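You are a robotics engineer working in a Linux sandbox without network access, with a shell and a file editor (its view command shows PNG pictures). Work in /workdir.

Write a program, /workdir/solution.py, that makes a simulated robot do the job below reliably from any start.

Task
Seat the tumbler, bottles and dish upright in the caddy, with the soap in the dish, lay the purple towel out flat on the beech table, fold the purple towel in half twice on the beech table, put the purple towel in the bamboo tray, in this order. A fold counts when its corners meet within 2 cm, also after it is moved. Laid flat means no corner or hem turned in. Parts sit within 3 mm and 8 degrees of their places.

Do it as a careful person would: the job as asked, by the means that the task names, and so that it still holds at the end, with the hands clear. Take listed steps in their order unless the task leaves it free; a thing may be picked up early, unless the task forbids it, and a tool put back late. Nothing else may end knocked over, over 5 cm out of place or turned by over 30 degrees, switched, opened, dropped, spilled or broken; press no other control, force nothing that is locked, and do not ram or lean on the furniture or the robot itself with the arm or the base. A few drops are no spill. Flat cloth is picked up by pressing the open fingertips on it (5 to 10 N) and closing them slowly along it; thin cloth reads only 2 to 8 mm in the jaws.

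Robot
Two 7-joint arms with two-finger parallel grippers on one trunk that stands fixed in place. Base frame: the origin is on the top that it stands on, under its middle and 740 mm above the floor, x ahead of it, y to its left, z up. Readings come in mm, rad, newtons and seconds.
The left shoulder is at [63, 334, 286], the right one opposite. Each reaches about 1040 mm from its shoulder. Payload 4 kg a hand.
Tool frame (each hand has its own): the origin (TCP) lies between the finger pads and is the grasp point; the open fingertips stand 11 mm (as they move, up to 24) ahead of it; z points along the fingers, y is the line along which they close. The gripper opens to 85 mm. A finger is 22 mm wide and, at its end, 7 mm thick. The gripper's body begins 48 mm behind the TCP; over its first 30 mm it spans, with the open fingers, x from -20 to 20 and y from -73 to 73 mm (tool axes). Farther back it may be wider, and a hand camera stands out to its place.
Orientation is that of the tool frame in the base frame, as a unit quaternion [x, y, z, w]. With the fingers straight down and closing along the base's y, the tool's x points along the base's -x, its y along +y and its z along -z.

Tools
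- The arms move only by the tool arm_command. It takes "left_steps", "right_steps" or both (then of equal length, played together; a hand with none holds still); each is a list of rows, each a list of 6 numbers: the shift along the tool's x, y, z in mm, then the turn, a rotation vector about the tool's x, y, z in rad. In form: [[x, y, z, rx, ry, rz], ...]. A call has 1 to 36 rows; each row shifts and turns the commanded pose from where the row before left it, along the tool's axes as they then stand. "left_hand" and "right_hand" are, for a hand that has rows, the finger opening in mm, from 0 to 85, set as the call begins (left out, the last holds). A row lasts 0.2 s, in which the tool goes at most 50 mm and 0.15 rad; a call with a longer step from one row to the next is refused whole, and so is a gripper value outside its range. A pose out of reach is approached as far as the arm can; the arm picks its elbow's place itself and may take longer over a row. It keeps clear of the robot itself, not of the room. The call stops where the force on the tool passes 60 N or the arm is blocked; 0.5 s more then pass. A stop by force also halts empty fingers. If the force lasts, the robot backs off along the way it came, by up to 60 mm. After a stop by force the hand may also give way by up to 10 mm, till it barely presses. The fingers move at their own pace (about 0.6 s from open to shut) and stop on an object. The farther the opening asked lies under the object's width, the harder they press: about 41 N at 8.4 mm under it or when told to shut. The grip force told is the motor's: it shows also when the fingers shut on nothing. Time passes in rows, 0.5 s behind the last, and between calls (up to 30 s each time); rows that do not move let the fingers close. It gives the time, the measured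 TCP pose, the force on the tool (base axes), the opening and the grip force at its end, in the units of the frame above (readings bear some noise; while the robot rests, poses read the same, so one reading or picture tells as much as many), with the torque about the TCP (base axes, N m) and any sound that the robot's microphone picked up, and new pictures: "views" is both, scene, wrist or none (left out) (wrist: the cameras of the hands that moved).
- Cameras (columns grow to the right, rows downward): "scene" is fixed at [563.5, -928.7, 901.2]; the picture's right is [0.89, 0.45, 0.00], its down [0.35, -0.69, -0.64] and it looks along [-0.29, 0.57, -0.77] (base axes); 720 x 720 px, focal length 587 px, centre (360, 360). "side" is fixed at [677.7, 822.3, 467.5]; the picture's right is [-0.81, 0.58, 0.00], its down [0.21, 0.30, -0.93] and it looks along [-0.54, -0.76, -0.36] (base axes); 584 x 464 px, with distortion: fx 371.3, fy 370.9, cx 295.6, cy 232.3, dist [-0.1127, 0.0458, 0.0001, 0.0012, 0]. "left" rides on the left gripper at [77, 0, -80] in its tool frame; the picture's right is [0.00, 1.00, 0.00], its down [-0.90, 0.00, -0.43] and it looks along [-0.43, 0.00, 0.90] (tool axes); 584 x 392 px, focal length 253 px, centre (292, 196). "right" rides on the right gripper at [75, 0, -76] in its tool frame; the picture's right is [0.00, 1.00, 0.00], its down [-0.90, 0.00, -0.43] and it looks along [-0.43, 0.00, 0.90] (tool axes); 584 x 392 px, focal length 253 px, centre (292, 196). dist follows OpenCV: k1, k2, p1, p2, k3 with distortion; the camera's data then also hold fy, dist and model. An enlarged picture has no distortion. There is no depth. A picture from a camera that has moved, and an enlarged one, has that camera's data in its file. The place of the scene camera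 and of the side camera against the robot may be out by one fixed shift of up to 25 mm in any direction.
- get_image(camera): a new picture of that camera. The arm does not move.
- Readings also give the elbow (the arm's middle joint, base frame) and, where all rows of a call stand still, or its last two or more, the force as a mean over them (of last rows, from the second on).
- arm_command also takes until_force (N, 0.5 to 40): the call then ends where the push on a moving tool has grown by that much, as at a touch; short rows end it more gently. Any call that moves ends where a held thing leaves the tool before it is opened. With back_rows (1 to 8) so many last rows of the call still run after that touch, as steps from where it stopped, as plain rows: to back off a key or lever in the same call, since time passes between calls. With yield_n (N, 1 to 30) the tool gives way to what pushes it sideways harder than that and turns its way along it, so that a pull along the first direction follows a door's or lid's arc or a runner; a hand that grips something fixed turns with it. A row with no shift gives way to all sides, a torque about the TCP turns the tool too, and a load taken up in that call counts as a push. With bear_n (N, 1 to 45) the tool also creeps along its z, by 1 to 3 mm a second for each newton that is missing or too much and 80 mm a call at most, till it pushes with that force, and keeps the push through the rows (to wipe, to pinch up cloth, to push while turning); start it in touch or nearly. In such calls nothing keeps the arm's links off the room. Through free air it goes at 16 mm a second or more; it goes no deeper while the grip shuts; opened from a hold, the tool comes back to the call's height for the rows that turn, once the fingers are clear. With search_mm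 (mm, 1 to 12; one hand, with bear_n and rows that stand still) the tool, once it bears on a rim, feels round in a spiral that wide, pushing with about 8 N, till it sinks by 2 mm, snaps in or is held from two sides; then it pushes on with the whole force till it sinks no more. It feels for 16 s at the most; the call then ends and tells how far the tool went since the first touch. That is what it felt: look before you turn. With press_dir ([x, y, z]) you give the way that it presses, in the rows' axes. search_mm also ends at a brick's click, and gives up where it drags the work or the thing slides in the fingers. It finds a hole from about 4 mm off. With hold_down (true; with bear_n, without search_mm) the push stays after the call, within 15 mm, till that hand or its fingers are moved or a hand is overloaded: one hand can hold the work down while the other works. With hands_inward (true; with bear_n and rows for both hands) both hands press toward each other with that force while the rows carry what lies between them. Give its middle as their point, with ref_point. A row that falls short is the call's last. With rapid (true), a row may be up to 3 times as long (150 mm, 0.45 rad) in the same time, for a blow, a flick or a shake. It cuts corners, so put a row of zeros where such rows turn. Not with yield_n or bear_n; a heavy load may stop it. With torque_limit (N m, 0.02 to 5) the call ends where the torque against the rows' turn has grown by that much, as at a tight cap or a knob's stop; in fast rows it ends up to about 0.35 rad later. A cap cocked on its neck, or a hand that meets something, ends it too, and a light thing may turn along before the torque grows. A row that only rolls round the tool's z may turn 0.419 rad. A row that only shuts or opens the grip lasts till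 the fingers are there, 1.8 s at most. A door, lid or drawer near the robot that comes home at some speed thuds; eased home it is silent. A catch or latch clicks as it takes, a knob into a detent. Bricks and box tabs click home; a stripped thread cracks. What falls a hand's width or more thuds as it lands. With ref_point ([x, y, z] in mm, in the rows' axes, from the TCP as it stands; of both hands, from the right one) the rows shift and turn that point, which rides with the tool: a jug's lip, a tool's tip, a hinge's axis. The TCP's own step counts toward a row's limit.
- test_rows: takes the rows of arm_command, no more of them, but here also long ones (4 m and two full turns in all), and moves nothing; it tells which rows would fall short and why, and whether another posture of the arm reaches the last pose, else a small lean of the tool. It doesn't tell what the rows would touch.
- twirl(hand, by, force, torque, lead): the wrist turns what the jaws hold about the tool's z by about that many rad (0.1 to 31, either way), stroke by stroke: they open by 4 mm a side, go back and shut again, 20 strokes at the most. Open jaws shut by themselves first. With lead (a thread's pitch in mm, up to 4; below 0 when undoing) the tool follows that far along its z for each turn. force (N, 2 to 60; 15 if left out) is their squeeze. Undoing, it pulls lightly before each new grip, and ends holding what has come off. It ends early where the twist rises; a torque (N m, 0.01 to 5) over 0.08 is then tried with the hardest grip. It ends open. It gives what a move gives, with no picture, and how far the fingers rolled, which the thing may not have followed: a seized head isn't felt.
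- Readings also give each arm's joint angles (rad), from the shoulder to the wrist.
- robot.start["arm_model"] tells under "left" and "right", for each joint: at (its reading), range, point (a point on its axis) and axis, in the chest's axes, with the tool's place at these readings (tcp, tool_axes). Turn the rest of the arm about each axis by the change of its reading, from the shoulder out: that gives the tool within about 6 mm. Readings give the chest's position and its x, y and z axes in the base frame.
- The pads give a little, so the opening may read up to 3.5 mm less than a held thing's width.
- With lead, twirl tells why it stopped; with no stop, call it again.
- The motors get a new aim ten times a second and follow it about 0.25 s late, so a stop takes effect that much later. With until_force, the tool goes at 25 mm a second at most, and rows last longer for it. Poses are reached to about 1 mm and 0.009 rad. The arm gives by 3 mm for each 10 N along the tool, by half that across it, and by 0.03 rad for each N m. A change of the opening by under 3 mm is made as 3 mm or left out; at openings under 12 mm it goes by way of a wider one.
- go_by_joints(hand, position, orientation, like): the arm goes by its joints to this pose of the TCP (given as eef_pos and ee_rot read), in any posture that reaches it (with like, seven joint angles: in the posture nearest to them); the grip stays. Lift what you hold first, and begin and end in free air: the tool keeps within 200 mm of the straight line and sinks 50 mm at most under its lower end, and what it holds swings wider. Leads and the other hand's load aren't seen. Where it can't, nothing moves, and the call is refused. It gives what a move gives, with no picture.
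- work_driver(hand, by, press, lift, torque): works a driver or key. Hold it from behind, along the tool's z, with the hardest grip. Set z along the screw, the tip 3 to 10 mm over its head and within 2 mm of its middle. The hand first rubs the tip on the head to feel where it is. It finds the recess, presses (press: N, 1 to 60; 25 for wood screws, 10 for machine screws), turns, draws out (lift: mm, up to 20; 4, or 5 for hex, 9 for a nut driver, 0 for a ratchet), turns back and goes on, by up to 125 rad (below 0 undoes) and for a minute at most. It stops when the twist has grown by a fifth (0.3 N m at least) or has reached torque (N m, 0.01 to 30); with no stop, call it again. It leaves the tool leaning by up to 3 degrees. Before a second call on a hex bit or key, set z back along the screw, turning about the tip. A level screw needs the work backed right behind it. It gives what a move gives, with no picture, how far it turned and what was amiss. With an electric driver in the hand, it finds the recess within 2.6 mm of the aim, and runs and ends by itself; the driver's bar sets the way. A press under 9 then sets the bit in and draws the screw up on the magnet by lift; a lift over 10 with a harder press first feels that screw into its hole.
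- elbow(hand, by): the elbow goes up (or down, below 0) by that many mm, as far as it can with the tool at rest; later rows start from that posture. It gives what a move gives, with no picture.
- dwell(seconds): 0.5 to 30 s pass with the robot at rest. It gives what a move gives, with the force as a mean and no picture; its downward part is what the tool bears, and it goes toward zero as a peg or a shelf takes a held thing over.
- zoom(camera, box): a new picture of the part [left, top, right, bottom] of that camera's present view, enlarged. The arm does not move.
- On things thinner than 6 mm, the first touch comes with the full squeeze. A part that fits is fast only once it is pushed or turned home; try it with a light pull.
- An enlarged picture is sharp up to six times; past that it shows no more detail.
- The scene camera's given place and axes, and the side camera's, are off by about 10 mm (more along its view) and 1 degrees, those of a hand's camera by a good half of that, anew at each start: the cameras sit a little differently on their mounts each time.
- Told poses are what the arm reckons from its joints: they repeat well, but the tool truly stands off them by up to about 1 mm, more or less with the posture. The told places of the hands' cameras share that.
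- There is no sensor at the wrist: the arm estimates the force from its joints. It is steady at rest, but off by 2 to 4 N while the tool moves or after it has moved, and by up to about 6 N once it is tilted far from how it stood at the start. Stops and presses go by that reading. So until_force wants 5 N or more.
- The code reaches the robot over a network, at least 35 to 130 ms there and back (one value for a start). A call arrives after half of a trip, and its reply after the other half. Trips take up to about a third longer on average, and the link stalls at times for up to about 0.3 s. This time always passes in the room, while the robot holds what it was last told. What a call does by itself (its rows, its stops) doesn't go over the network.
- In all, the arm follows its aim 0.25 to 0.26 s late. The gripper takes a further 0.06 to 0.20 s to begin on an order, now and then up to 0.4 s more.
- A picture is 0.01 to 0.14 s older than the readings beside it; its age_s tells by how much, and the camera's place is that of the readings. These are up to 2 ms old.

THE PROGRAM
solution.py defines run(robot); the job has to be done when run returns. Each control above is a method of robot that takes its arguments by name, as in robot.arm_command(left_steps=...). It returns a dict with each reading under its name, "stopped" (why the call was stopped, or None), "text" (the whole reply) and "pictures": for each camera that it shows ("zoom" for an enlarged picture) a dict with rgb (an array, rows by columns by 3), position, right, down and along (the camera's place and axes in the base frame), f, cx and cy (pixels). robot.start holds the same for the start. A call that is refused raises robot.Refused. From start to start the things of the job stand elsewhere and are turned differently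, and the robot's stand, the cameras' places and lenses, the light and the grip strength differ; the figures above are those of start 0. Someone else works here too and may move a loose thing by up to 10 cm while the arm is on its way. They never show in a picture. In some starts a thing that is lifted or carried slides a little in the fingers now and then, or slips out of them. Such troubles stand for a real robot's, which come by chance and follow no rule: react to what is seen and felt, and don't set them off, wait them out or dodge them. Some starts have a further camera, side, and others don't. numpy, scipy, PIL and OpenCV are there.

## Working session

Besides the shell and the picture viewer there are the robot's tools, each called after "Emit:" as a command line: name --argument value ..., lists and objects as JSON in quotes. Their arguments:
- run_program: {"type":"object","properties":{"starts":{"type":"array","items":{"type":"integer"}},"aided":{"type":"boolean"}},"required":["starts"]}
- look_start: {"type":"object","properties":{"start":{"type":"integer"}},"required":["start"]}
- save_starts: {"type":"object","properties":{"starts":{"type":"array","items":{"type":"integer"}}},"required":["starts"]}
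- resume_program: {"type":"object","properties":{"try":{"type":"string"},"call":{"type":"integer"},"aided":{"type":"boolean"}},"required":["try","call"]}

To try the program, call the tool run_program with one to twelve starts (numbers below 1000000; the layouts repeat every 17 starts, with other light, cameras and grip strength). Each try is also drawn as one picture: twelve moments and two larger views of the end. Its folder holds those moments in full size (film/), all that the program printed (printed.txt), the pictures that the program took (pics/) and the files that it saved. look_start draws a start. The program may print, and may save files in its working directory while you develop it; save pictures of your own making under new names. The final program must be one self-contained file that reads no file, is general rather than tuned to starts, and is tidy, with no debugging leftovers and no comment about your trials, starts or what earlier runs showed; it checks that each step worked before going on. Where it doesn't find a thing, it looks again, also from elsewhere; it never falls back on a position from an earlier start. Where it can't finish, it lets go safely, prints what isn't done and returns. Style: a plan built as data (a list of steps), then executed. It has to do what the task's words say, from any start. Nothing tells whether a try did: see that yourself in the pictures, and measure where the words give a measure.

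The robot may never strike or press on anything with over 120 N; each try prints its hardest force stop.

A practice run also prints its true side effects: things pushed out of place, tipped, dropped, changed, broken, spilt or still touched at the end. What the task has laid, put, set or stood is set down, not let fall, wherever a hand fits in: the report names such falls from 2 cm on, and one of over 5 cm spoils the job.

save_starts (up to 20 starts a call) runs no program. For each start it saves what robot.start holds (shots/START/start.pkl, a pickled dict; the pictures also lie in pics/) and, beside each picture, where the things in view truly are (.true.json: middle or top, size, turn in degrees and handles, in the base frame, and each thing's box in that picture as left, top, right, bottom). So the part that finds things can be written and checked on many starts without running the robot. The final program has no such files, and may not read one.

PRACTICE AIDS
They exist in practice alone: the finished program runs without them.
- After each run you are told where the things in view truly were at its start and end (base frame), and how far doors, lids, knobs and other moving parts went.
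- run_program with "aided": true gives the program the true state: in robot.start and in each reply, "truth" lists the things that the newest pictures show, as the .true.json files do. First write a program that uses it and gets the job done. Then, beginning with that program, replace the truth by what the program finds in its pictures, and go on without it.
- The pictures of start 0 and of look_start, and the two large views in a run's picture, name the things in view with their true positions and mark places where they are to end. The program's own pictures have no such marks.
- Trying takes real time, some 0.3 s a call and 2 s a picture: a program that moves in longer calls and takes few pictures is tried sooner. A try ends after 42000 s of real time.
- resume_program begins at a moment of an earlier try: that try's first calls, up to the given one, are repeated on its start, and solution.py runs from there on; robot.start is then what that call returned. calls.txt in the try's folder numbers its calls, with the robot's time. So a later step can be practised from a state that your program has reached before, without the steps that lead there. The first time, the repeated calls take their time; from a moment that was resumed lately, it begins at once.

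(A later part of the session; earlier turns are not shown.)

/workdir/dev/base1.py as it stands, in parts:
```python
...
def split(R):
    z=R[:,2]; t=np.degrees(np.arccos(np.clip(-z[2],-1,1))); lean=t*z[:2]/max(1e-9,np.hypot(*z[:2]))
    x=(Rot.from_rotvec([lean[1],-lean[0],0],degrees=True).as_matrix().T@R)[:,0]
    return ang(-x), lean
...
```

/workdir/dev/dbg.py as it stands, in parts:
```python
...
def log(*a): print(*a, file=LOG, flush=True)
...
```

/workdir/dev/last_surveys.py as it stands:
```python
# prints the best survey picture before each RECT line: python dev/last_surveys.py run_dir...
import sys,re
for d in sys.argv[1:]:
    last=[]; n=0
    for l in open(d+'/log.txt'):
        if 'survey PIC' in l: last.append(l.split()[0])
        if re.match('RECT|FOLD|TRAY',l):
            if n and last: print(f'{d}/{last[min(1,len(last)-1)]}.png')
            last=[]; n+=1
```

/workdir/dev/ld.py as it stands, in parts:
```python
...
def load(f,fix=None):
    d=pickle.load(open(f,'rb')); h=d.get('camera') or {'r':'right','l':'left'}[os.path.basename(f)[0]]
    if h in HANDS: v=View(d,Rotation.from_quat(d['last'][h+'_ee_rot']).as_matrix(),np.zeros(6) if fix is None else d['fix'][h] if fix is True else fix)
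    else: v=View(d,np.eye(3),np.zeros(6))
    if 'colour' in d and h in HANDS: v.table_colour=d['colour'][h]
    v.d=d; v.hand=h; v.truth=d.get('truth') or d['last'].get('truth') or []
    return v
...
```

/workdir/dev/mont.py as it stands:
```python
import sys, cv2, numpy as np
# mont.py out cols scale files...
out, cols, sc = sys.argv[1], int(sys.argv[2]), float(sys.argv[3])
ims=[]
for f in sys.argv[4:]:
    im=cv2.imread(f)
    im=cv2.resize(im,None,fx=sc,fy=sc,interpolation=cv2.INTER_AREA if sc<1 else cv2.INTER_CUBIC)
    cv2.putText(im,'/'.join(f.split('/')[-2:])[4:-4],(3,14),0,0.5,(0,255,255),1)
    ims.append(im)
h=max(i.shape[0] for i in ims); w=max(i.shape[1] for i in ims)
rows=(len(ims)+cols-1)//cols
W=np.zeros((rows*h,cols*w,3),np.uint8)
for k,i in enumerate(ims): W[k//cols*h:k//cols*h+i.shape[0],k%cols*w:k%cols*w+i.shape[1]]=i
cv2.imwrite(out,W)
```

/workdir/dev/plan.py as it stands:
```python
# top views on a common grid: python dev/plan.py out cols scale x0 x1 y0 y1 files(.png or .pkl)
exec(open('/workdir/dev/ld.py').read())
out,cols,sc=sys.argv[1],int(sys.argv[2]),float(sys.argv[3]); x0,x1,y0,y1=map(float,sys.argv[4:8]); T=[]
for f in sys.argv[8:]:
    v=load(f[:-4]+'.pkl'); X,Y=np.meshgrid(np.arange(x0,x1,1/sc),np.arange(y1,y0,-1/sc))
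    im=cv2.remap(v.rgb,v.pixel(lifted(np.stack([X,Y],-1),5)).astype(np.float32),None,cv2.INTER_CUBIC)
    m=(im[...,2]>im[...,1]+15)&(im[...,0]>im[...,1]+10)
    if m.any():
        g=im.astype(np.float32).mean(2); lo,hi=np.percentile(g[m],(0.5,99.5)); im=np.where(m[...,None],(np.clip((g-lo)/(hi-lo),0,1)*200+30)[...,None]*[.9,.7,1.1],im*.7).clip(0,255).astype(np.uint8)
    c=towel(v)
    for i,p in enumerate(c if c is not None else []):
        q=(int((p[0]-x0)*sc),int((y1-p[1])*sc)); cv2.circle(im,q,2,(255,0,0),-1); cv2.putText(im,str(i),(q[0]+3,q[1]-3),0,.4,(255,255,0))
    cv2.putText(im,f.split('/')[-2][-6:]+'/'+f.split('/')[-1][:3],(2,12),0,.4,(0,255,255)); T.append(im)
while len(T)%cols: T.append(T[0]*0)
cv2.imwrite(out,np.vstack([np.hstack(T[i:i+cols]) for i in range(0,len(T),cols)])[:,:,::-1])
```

View /tmp/a.png

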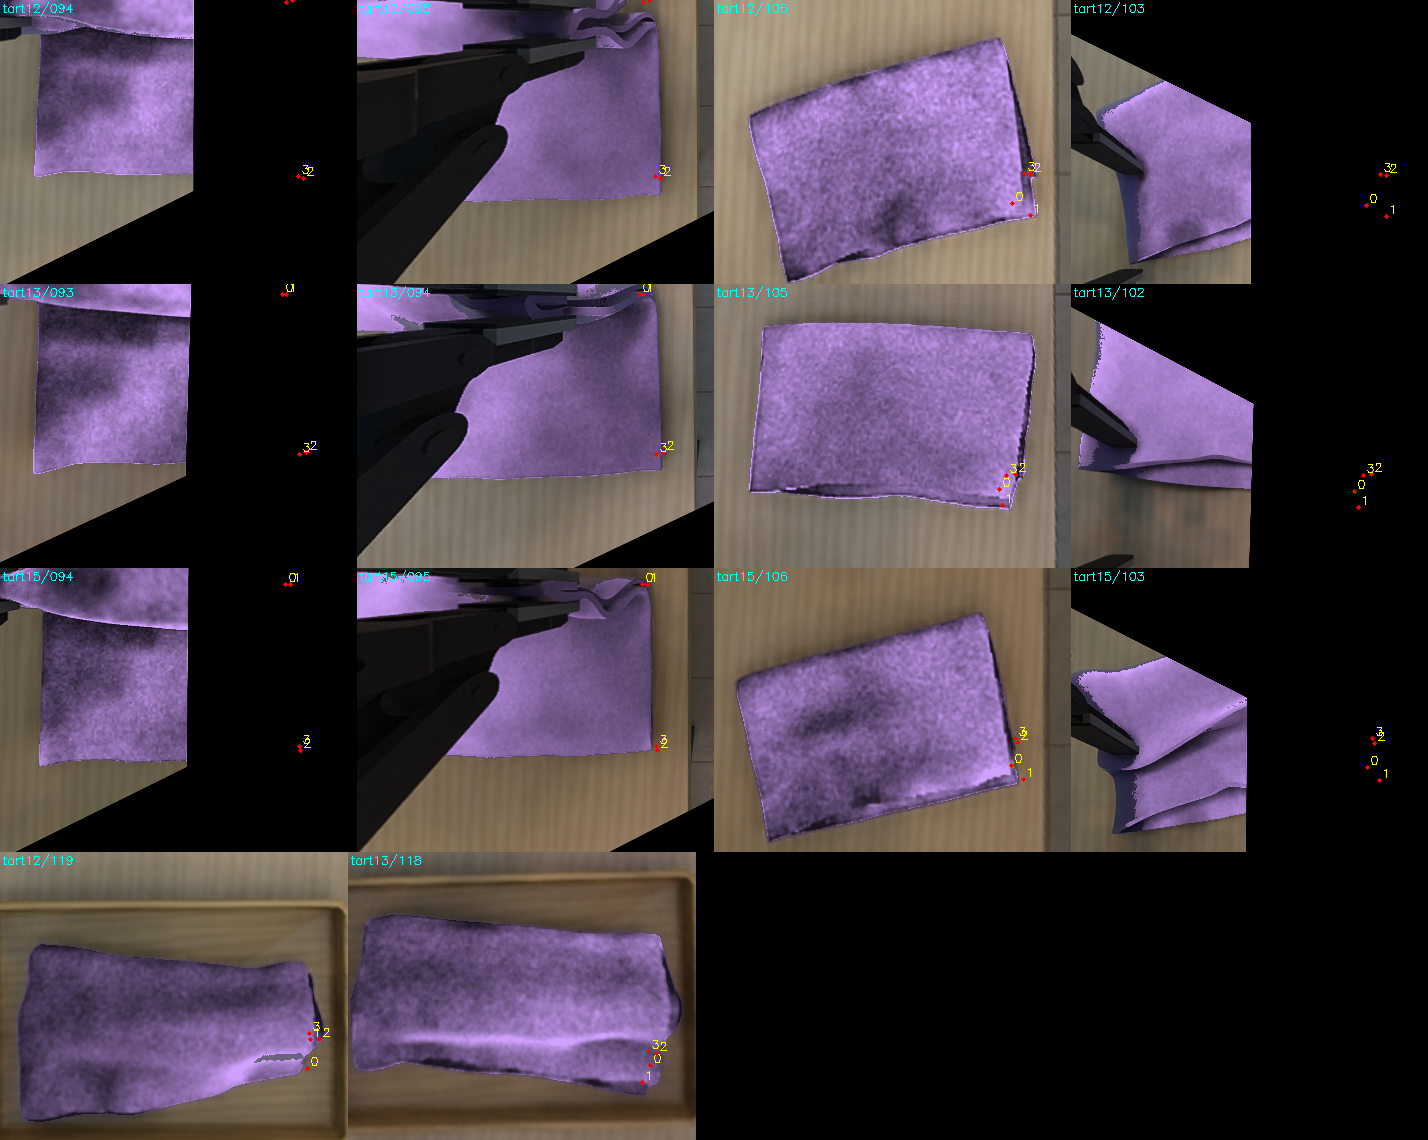

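```bash
cd /workdir; for s in 12 13 14 15 16 4; do echo "== $s"; grep -E '^(RECT|TIP|TROUBLE)|lay_diagonal|diagonal_release' runs/019_start$s/log.txt | sed -n '2,9p' | sed 's/array//g; s/  */ /g; s/\.0\([],]\)/\1/g' | cut -c1-260; done; python3 dev/plan.py /tmp/a.png 6 0.42 30 650 -400 300 $(for s in 12 13 14 15 16 4; do ls runs/019_start$s/*lay_by_ear.png; done) $(for s in 12 13 14 15 16 4; do python3 dev/last_surveys.py runs/019_start$s | head -1; done)
```

```text
== 12
TIP 481
TIP 547
043_open_up_lay_diagonal t90 L[401, 177, 481]w2.9F4 R[400, -216, 480]w3.2F2 ([[374,-213,291],[406,187,451],[353,170,303],[396,-210,434]],0.26) 
044_open_up_lay_diagonal t94 L[300, 343, 350]w2.9F2 R[134, -169, 350]w3.2F2 ([[85,-33,197],[304,369,332],[277,259,157],[139,-188,303]],0.25) 
045_lay_diagonal_raise_elbow t96 R[134, -169, 350]w3.2F3 ([[90,-35,194],[304,369,332],[280,257,157],[139,-188,303]],0.24) 
046_open_up_lay_diagonal t99 L[567, 256, 70]w2.9F2 R[400, -257, 41]w2.9F3 ([[289,-84,4],[571,282,51],[371,197,15],[387,-271,7]],0.49) 
047_lay_diagonal_release t101 L[566, 257, 70]w85.1F1 ([[285,-88,4],[554,235,3],[369,187,11],[387,-273,7]],0.54) 
RECT (([294.3, -68.8]), ([ 1. , -0.1]), ([499.8, 298.6])) 142796 [([74, 86], 100), ([35, -199], 89), ([523, -237], 93), ([554, 60], 92)] ([[74, 85, 3], [555, 60, 6], [523, -236, 3], [36, -197, 3]], 0.99)
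== 13
TIP 482
TIP 546
042_open_up_lay_diagonal t93 L[400, 176, 480]w2.9F1 R[399, -216, 481]w4.3F4 ([[399,-154,485],[406,173,448],[310,156,301],[406,-221,463]],0.28) 
043_open_up_lay_diagonal t96 L[299, 338, 350]w2.9F1 R[134, -174, 350]w3.5F1 ([[135,-5,146],[304,354,323],[209,258,174],[141,-188,337]],0.23) 
044_lay_diagonal_raise_elbow t98 R[135, -174, 349]w3.5F1 ([[149,-9,145],[304,354,323],[237,253,170],[141,-187,337]],0.21) 
045_open_up_lay_diagonal t102 L[566, 254, 70]w2.9F1 R[399, -260, 42]w3.5F2 ([[302,-50,3],[571,270,43],[356,185,24],[406,-274,29]],0.42) 
046_lay_diagonal_release t105 L[566, 253, 69]w85.3F1 ([[299,-49,3],[556,226,8],[356,184,16],[406,-275,29]],0.44) 
RECT (([300.4, -72.4]), ([ 1., -0.]), ([491.8, 298. ])) 134687 [([94, 73], 97), ([529, -228], 93), ([550, 68], 91)] ([[132, 60, 3], [549, 69, 3], [531, -226, 3], [54, -206, 3]], 0.92)
== 14
TIP 480
TIP 549
043_open_up_lay_diagonal t90 L[400, 178, 480]w2.9F2 R[400, -218, 480]w2.3F3 ([[447,-163,457],[405,172,445],[387,152,278],[407,-219,452]],0.31) 
044_open_up_lay_diagonal t93 L[300, 363, 350]w2.9F1 R[133, -152, 350]w2.3F2 ([[183,-101,297],[305,378,318],[196,274,168],[140,-170,328]],0.26) 
045_lay_diagonal_raise_elbow t95 R[133, -152, 350]w2.3F3 ([[182,-101,297],[305,378,318],[192,276,170],[140,-170,328]],0.26) 
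046_open_up_lay_diagonal t99 L[566, 275, 70]w2.9F2 R[399, -237, 41]w2.3F2 ([[407,-163,3],[571,290,38],[341,208,22],[406,-255,19]],0.43) 
047_lay_diagonal_release t100 L[566, 275, 70]w85.3F1 ([[407,-164,3],[522,274,34],[340,199,19],[406,-255,19]],0.42) 
TROUBLE no corner lies next to the held one
== 15
TIP 480
TIP 555
043_open_up_lay_diagonal t98 L[400, 181, 480]w2.5F3 R[400, -220, 480]w2.9F3 ([[324,-212,290],[404,185,462],[348,169,289],[408,-224,451]],0.28) 
044_open_up_lay_diagonal t101 L[302, 347, 352]w2.5F1 R[134, -174, 351]w2.9F2 ([[84,-36,194],[306,361,340],[254,249,148],[142,-194,329]],0.23) 
045_lay_diagonal_raise_elbow t103 R[133, -174, 351]w2.9F2 ([[88,-36,190],[306,360,339],[269,244,149],[141,-194,329]],0.22) 
046_open_up_lay_diagonal t106 L[569, 262, 69]w2.5F1 R[400, -262, 42]w2.9F1 ([[280,-69,4],[574,276,57],[335,193,39],[408,-281,20]],0.5) 
047_lay_diagonal_release t108 L[569, 263, 69]w85.0F1 ([[273,-80,4],[555,230,3],[336,190,27],[408,-281,20]],0.55) 
RECT (([301.1, -57.3]), ([ 1., -0.]), ([503.4, 295. ])) 141328 [([66, 83], 89), ([48, -205], 83), ([550, 89], 94)] ([[69, 80, 3], [553, 88, 6], [506, -169, 3], [55, -202, 6]], 0.96)
== 16
TIP 481
TIP 542
043_open_up_lay_diagonal t89 L[400, 176, 481]w2.7F2 R[399, -215, 480]w2.7F3 ([[422,-173,494],[404,184,448],[306,160,305],[395,-216,437]],0.29) 
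044_open_up_lay_diagonal t92 L[298, 351, 350]w2.7F3 R[134, -157, 351]w2.7F1 ([[131,-83,356],[301,376,328],[238,278,161],[135,-180,312]],0.19) 
045_lay_diagonal_raise_elbow t94 R[134, -157, 351]w2.7F1 ([[131,-84,355],[301,375,328],[261,271,159],[135,-181,312]],0.19) 
046_open_up_lay_diagonal t98 L[565, 264, 70]w2.7F1 R[399, -243, 42]w2.7F1 ([[405,-168,63],[568,289,48],[354,214,9],[388,-263,14]],0.44) 
047_lay_diagonal_release t100 L[565, 264, 70]w84.8F1 ([[395,-181,48],[552,247,6],[346,201,9],[389,-266,12]],0.49) 
TROUBLE no corner lies next to the held one
== 4
TIP 476
TIP 550
042_open_up_lay_diagonal t89 L[400, 178, 480]w3.0F2 R[400, -219, 480]w3.0F1 ([[369,-202,284],[404,190,453],[332,184,297],[395,-216,431]],0.27) 
043_open_up_lay_diagonal t93 L[301, 341, 351]w3.0F2 R[134, -172, 349]w3.0F1 ([[91,-37,181],[306,366,335],[237,279,156],[137,-189,293]],0.26) 
044_lay_diagonal_raise_elbow t95 R[134, -172, 349]w3.0F1 ([[97,-39,178],[306,366,335],[260,272,154],[137,-189,293]],0.25) 
045_open_up_lay_diagonal t99 L[567, 256, 70]w3.0F2 R[399, -260, 42]w3.0F4 ([[274,-86,6],[572,280,55],[350,218,10],[383,-264,16]],0.5) 
046_lay_diagonal_release t100 L[567, 256, 70]w85.1F2 ([[271,-87,5],[587,197,-1],[338,202,10],[382,-265,14]],0.55) 
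RECT (([305.5, -99.2]), ([1. , 0.1]), ([503.5, 296.7])) 143960 [([62, 29], 89), ([68, -263], 88), ([560, -224], 96), ([541, 67], 97)] ([[65, 24, 3], [541, 66, 4], [562, -225, 3], [73, -262, 5]], 0.99)
```

View /tmp/a.png

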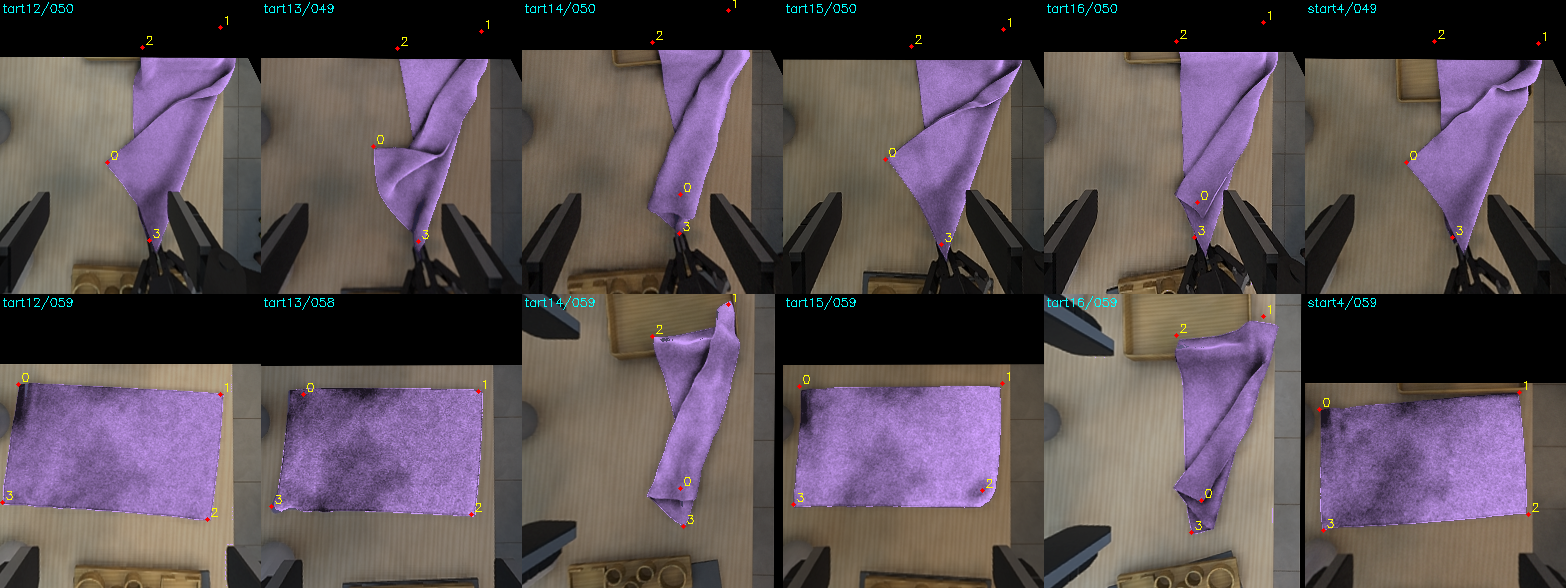

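```bash
cd /workdir; cat > /tmp/ears.py <<'E'
import re,glob,ast,numpy as np,sys
for d in sorted(sum([glob.glob(f'runs/{r}_start*') for r in sys.argv[1:]],[])):
    L=[l for l in open(d+'/log.txt') if re.match(r'\d\d\d_',l) and 'PIC' not in l]
    def P(l):
        m=re.search(r'\((\[\[.*\]\]),',l); return np.array(ast.literal_eval(m.group(1))) if m else None
    for i,l in enumerate(L):
        if 'lay_diagonal t' in l and 'lay_diagonal' not in L[i-1]:
            a,b=P(L[i-1]),P(l); o=np.argsort(a[:,2]); tip,ear,ear2,top=o
            end=[x for x in L[i:i+5] if 'lay_diagonal t' in x][-1]; c=P(end)
            h=L[i-1].split()[2][0]; w=re.search(r'w([\d.]+)',L[i-1]).group(1); hp=ast.literal_eval(re.search(r'[LR](\[.*?\])',L[i-1]).group(1))
            v=a[ear]-hp; v2=a[ear2]-hp
            print(d[5:],h,'ids',o,'ear',v,'bear %4d'%np.degrees(np.arctan2(v[1],v[0])),'ear2 bear %4d'%np.degrees(np.arctan2(v2[1],v2[0])),'tip',a[tip]-hp,'z after',b[ear][2],b[ear2][2],'laid',c[ear])
E
python3 /tmp/ears.py 012 018 019
```

```text
012_start0 R ids [3 0 2 1] ear [-82   9  47] bear  173 ear2 bear -130 tip [ -4  11 -32] z after 322 331 laid [257 -61   3]
012_start1 R ids [3 0 2 1] ear [ 76 -74  94] bear  -44 ear2 bear -162 tip [  0  22 -16] z after 220 282 laid [264 -32   5]
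012_start2 R ids [3 0 2 1] ear [ -59 -114   88] bear -117 ear2 bear   68 tip [-10  65 -22] z after 279 301 laid [269 -63   3]
012_start2 L ids [0 3 1 2] ear [ 63 -19  92] bear  -16 ear2 bear -103 tip [  0   9 -23] z after 245 374 laid [334 183  31]
012_start2 R ids [2 1 3 0] ear [-40  18  84] bear  155 ear2 bear   55 tip [  0  21 -25] z after 210 367 laid [229 -34   3]
012_start3 R ids [3 0 2 1] ear [-51 -59  54] bear -130 ear2 bear   -5 tip [  0   1 -13] z after 307 302 laid [239 -30   3]
012_start4 R ids [3 0 2 1] ear [-11 -65  63] bear  -99 ear2 bear  -22 tip [  0  37 -20] z after 292 296 laid [240 -90   4]
012_start5 R ids [3 0 2 1] ear [ 77 -28  85] bear  -19 ear2 bear  174 tip [ -3  14 -24] z after 474 294 laid [330 -60   3]
012_start5 L ids [2 1 3 0] ear [-81  31  88] bear  159 ear2 bear -123 tip [ -1 -18 -18] z after 402 296 laid [393 156   5]
018_start10 R ids [3 0 2 1] ear [97 -7 94] bear   -4 ear2 bear  145 tip [ 29  58 -15] z after 361 276 laid [274 -70   3]
018_start10 L ids [0 3 1 2] ear [123  31 100] bear   14 ear2 bear   40 tip [  0  14 -20] z after 240 242 laid [337 225   9]
018_start11 R ids [2 1 3 0] ear [ 41 106  29] bear   68 ear2 bear  101 tip [ 31 101  -5] z after 402 264 laid [ 333 -130    3]
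018_start11 R ids [2 1 3 0] ear [-96  76  79] bear  141 ear2 bear   72 tip [  0  28 -21] z after 194 344 laid [213  23   3]
018_start6 R ids [3 0 2 1] ear [-42  55  72] bear  127 ear2 bear -159 tip [  1  18 -20] z after 292 302 laid [243 -75   3]
018_start7 R ids [3 0 2 1] ear [-149  -19   87] bear -172 ear2 bear   63 tip [ -7  41 -24] z after 304 296 laid [278 -87   4]
018_start8 R ids [3 0 2 1] ear [-122   42   97] bear  161 ear2 bear   71 tip [-11  59 -17] z after 280 292 laid [268 -64   5]
018_start8 R ids [2 1 3 0] ear [108  33  93] bear   16 ear2 bear   61 tip [  0  25 -22] z after 300 258 laid [ 288 -108    5]
018_start8 L ids [0 3 1 2] ear [117 -54  91] bear  -24 ear2 bear -102 tip [  0  14 -16] z after 248 383 laid [339 198   9]
018_start9 R ids [3 0 2 1] ear [-119 -129   87] bear -132 ear2 bear   18 tip [-18  46 -20] z after 297 304 laid [276 -91   3]
018_start9 R ids [0 3 1 2] ear [  20 -123   74] bear  -80 ear2 bear  -98 tip [  0  -8 -27] z after 317 278 laid [ 273 -105    4]
018_start9 L ids [2 1 3 0] ear [-13   9  82] bear  145 ear2 bear   86 tip [  0  -2 -19] z after 228 245 laid [313 192  44]
019_start12 R ids [3 0 2 1] ear [-128 -126  102] bear -135 ear2 bear   61 tip [ -5  44 -22] z after 291 303 laid [289 -84   4]
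019_start13 R ids [3 0 2 1] ear [ 58 -65  78] bear  -48 ear2 bear -156 tip [  0  12 -16] z after 485 301 laid [302 -50   3]
019_start14 R ids [3 0 2 1] ear [ 64 -50  76] bear  -37 ear2 bear -165 tip [  0  22 -18] z after 457 278 laid [ 407 -163    3]
019_start15 R ids [3 0 2 1] ear [-130   17   96] bear  172 ear2 bear   51 tip [  1  22 -22] z after 290 289 laid [280 -69   4]
019_start16 R ids [3 0 2 1] ear [ 80 -70  88] bear  -41 ear2 bear   23 tip [-11  37 -23] z after 494 305 laid [ 405 -168   63]
019_start4 R ids [3 0 2 1] ear [-121   24   94] bear  168 ear2 bear   53 tip [-10  50 -20] z after 284 297 laid [274 -86   6]
```

```bash
cd /workdir; awk '/^RECT/{n++} n>=2' runs/019_start4/log.txt | grep -vE 'PIC|park|File|\^|  self|  w\.|  folds|  raise' | cut -c1-170 | head -24; python3 - <<'E'
import pickle,glob
for f in sorted(glob.glob('/workdir/runs/019_start4/*.pkl')):
    d=pickle.load(open(f,'rb')); t=[x for x in d['truth'] or [] if x['name']=='towel tray']
    if t: print(f.split('/')[-1][:3],t[0]['top'],t[0]['yaw'],end='; ')
E
python3 dev/mont.py /tmp/a.png 2 1 $(ls runs/019_start4/*folds_survey.png | tail -1) $(ls runs/019_start4/*scene.png | tail -1)
```

```text
RECT (array([305.5, -99.2]), array([1. , 0.1]), array([503.5, 296.7])) 143960 [([62.0, 29.0], 89), ([68.0, -263.0], 88), ([560.0, -224.0], 96), ([541.0, 67.0], 97)] ([[65
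061_take_pinch t148 L[306, 31, 26]w60.3F1 R[314, -230, 25]w59.9F2 ([[65,24,3],[541,66,4],[562,-225,3],[73,-262,5]],0.99)  
062_take_pinch t149 L[306, 31, 22]w60.7F8 R[314, -229, 22]w59.9F6 ([[65,24,3],[541,66,4],[562,-225,3],[73,-262,5]],0.99)  
063_take_pinch t152 L[307, 31, 28]w4.8F9 R[314, -229, 28]w4.8F10 ([[71,22,6],[515,65,4],[538,-229,3],[103,-272,5]],0.91)  
064_drape_take t158 L[624, 14, 184]w4.1F1 R[625, -243, 188]w4.4F1 ([[605,6,-84],[640,41,-50],[635,-248,-68],[621,-287,-46]],0.09)  
065_fold_lengthwise_drape t162 L[320, 12, 38]w4.1F5 R[320, -245, 36]w4.4F3 ([[542,16,3],[514,52,3],[543,-241,9],[521,-281,5]],0.51)  
066_drape_release t164 L[296, 13, 36]w70.3F1 R[295, -245, 35]w69.9F2 ([[542,16,3],[514,52,3],[543,-241,9],[521,-281,5]],0.52)  
067_release_rise t166 L[296, 74, 259]w70.3F2 R[295, -305, 260]w69.9F3 ([[542,16,3],[514,52,3],[543,-241,9],[521,-281,5]],0.52)  
068_folds_survey t169 L[400, 158, 330]w70.3F1 R[400, -94, 369]w85.1F1 ([[542,16,3],[514,52,3],[543,-241,9],[521,-281,5]],0.52)  
FOLD1 (array([ 416.7, -113.8]), array([1., 0.]), array([249.8, 328.7])) ([[542, 16, 3], [514, 52, 3], [543, -241, 9], [521, -281, 5]], 0.52) {'10': 45, '20': 257, '21': 2
071_take_pinch t177 L[323, 6, 29]w85.1F2 R[522, 33, 44]w85.1F26 ([[542,16,3],[514,52,3],[543,-241,9],[521,-281,5]],0.52)  
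072_take_pinch t178 L[323, 5, 22]w85.1F2 R[523, 30, 46]w85.8F16 ([[542,16,3],[514,52,3],[543,-241,9],[521,-281,5]],0.52)  
073_take_pinch t180 L[324, 4, 29]w5.9F13 R[522, 27, 42]w28.1F13 ([[539,8,6],[517,19,3],[542,-240,9],[521,-280,5]],0.5)  
074_turn_over_take t182 L[323, 0, 77]w4.4F1 R[521, -18, 77]w28.1F3 ([[533,3,22],[505,9,3],[539,-237,9],[518,-277,5]],0.48) STOP stopped in row 3 (right hand): the held th
TROUBLE Traceback (most recent call last):
    _carry(self, paths, **k)
<run_path>.Trouble: stopped in row 3 (right hand): the held thing left the tool; the commanded pose is now the measured one

002 [400.0, 165.0, 6.0] 92.0; 003 [400.0, 165.0, 6.0] 92.0; 005 [400.0, 165.0, 6.0] 92.0; 006 [400.0, 165.0, 6.0] 92.0; 008 [400.0, 165.0, 6.0] 92.0; 009 [400.0, 165.0, 6.0] 92.0; 011 [400.0, 165.0, 6.0] 92.0; 012 [400.0, 165.0, 6.0] 92.0; 015 [400.0, 165.0, 6.0] 92.0; 022 [400.0, 165.0, 6.0] 92.0; 025 [400.0, 165.0, 6.0] 92.0; 027 [400.0, 165.0, 6.0] 92.0; 034 [400.0, 165.0, 6.0] 92.0; 037 [400.0, 165.0, 6.0] 92.0; 039 [400.0, 165.0, 6.0] 92.0; 049 [400.0, 165.0, 6.0] 92.0; 059 [400.0, 165.0, 6.0] 92.0; 069 [400.0, 165.0, 6.0] 92.0; 075 [418.0, 124.0, 6.0] 83.0; 
```

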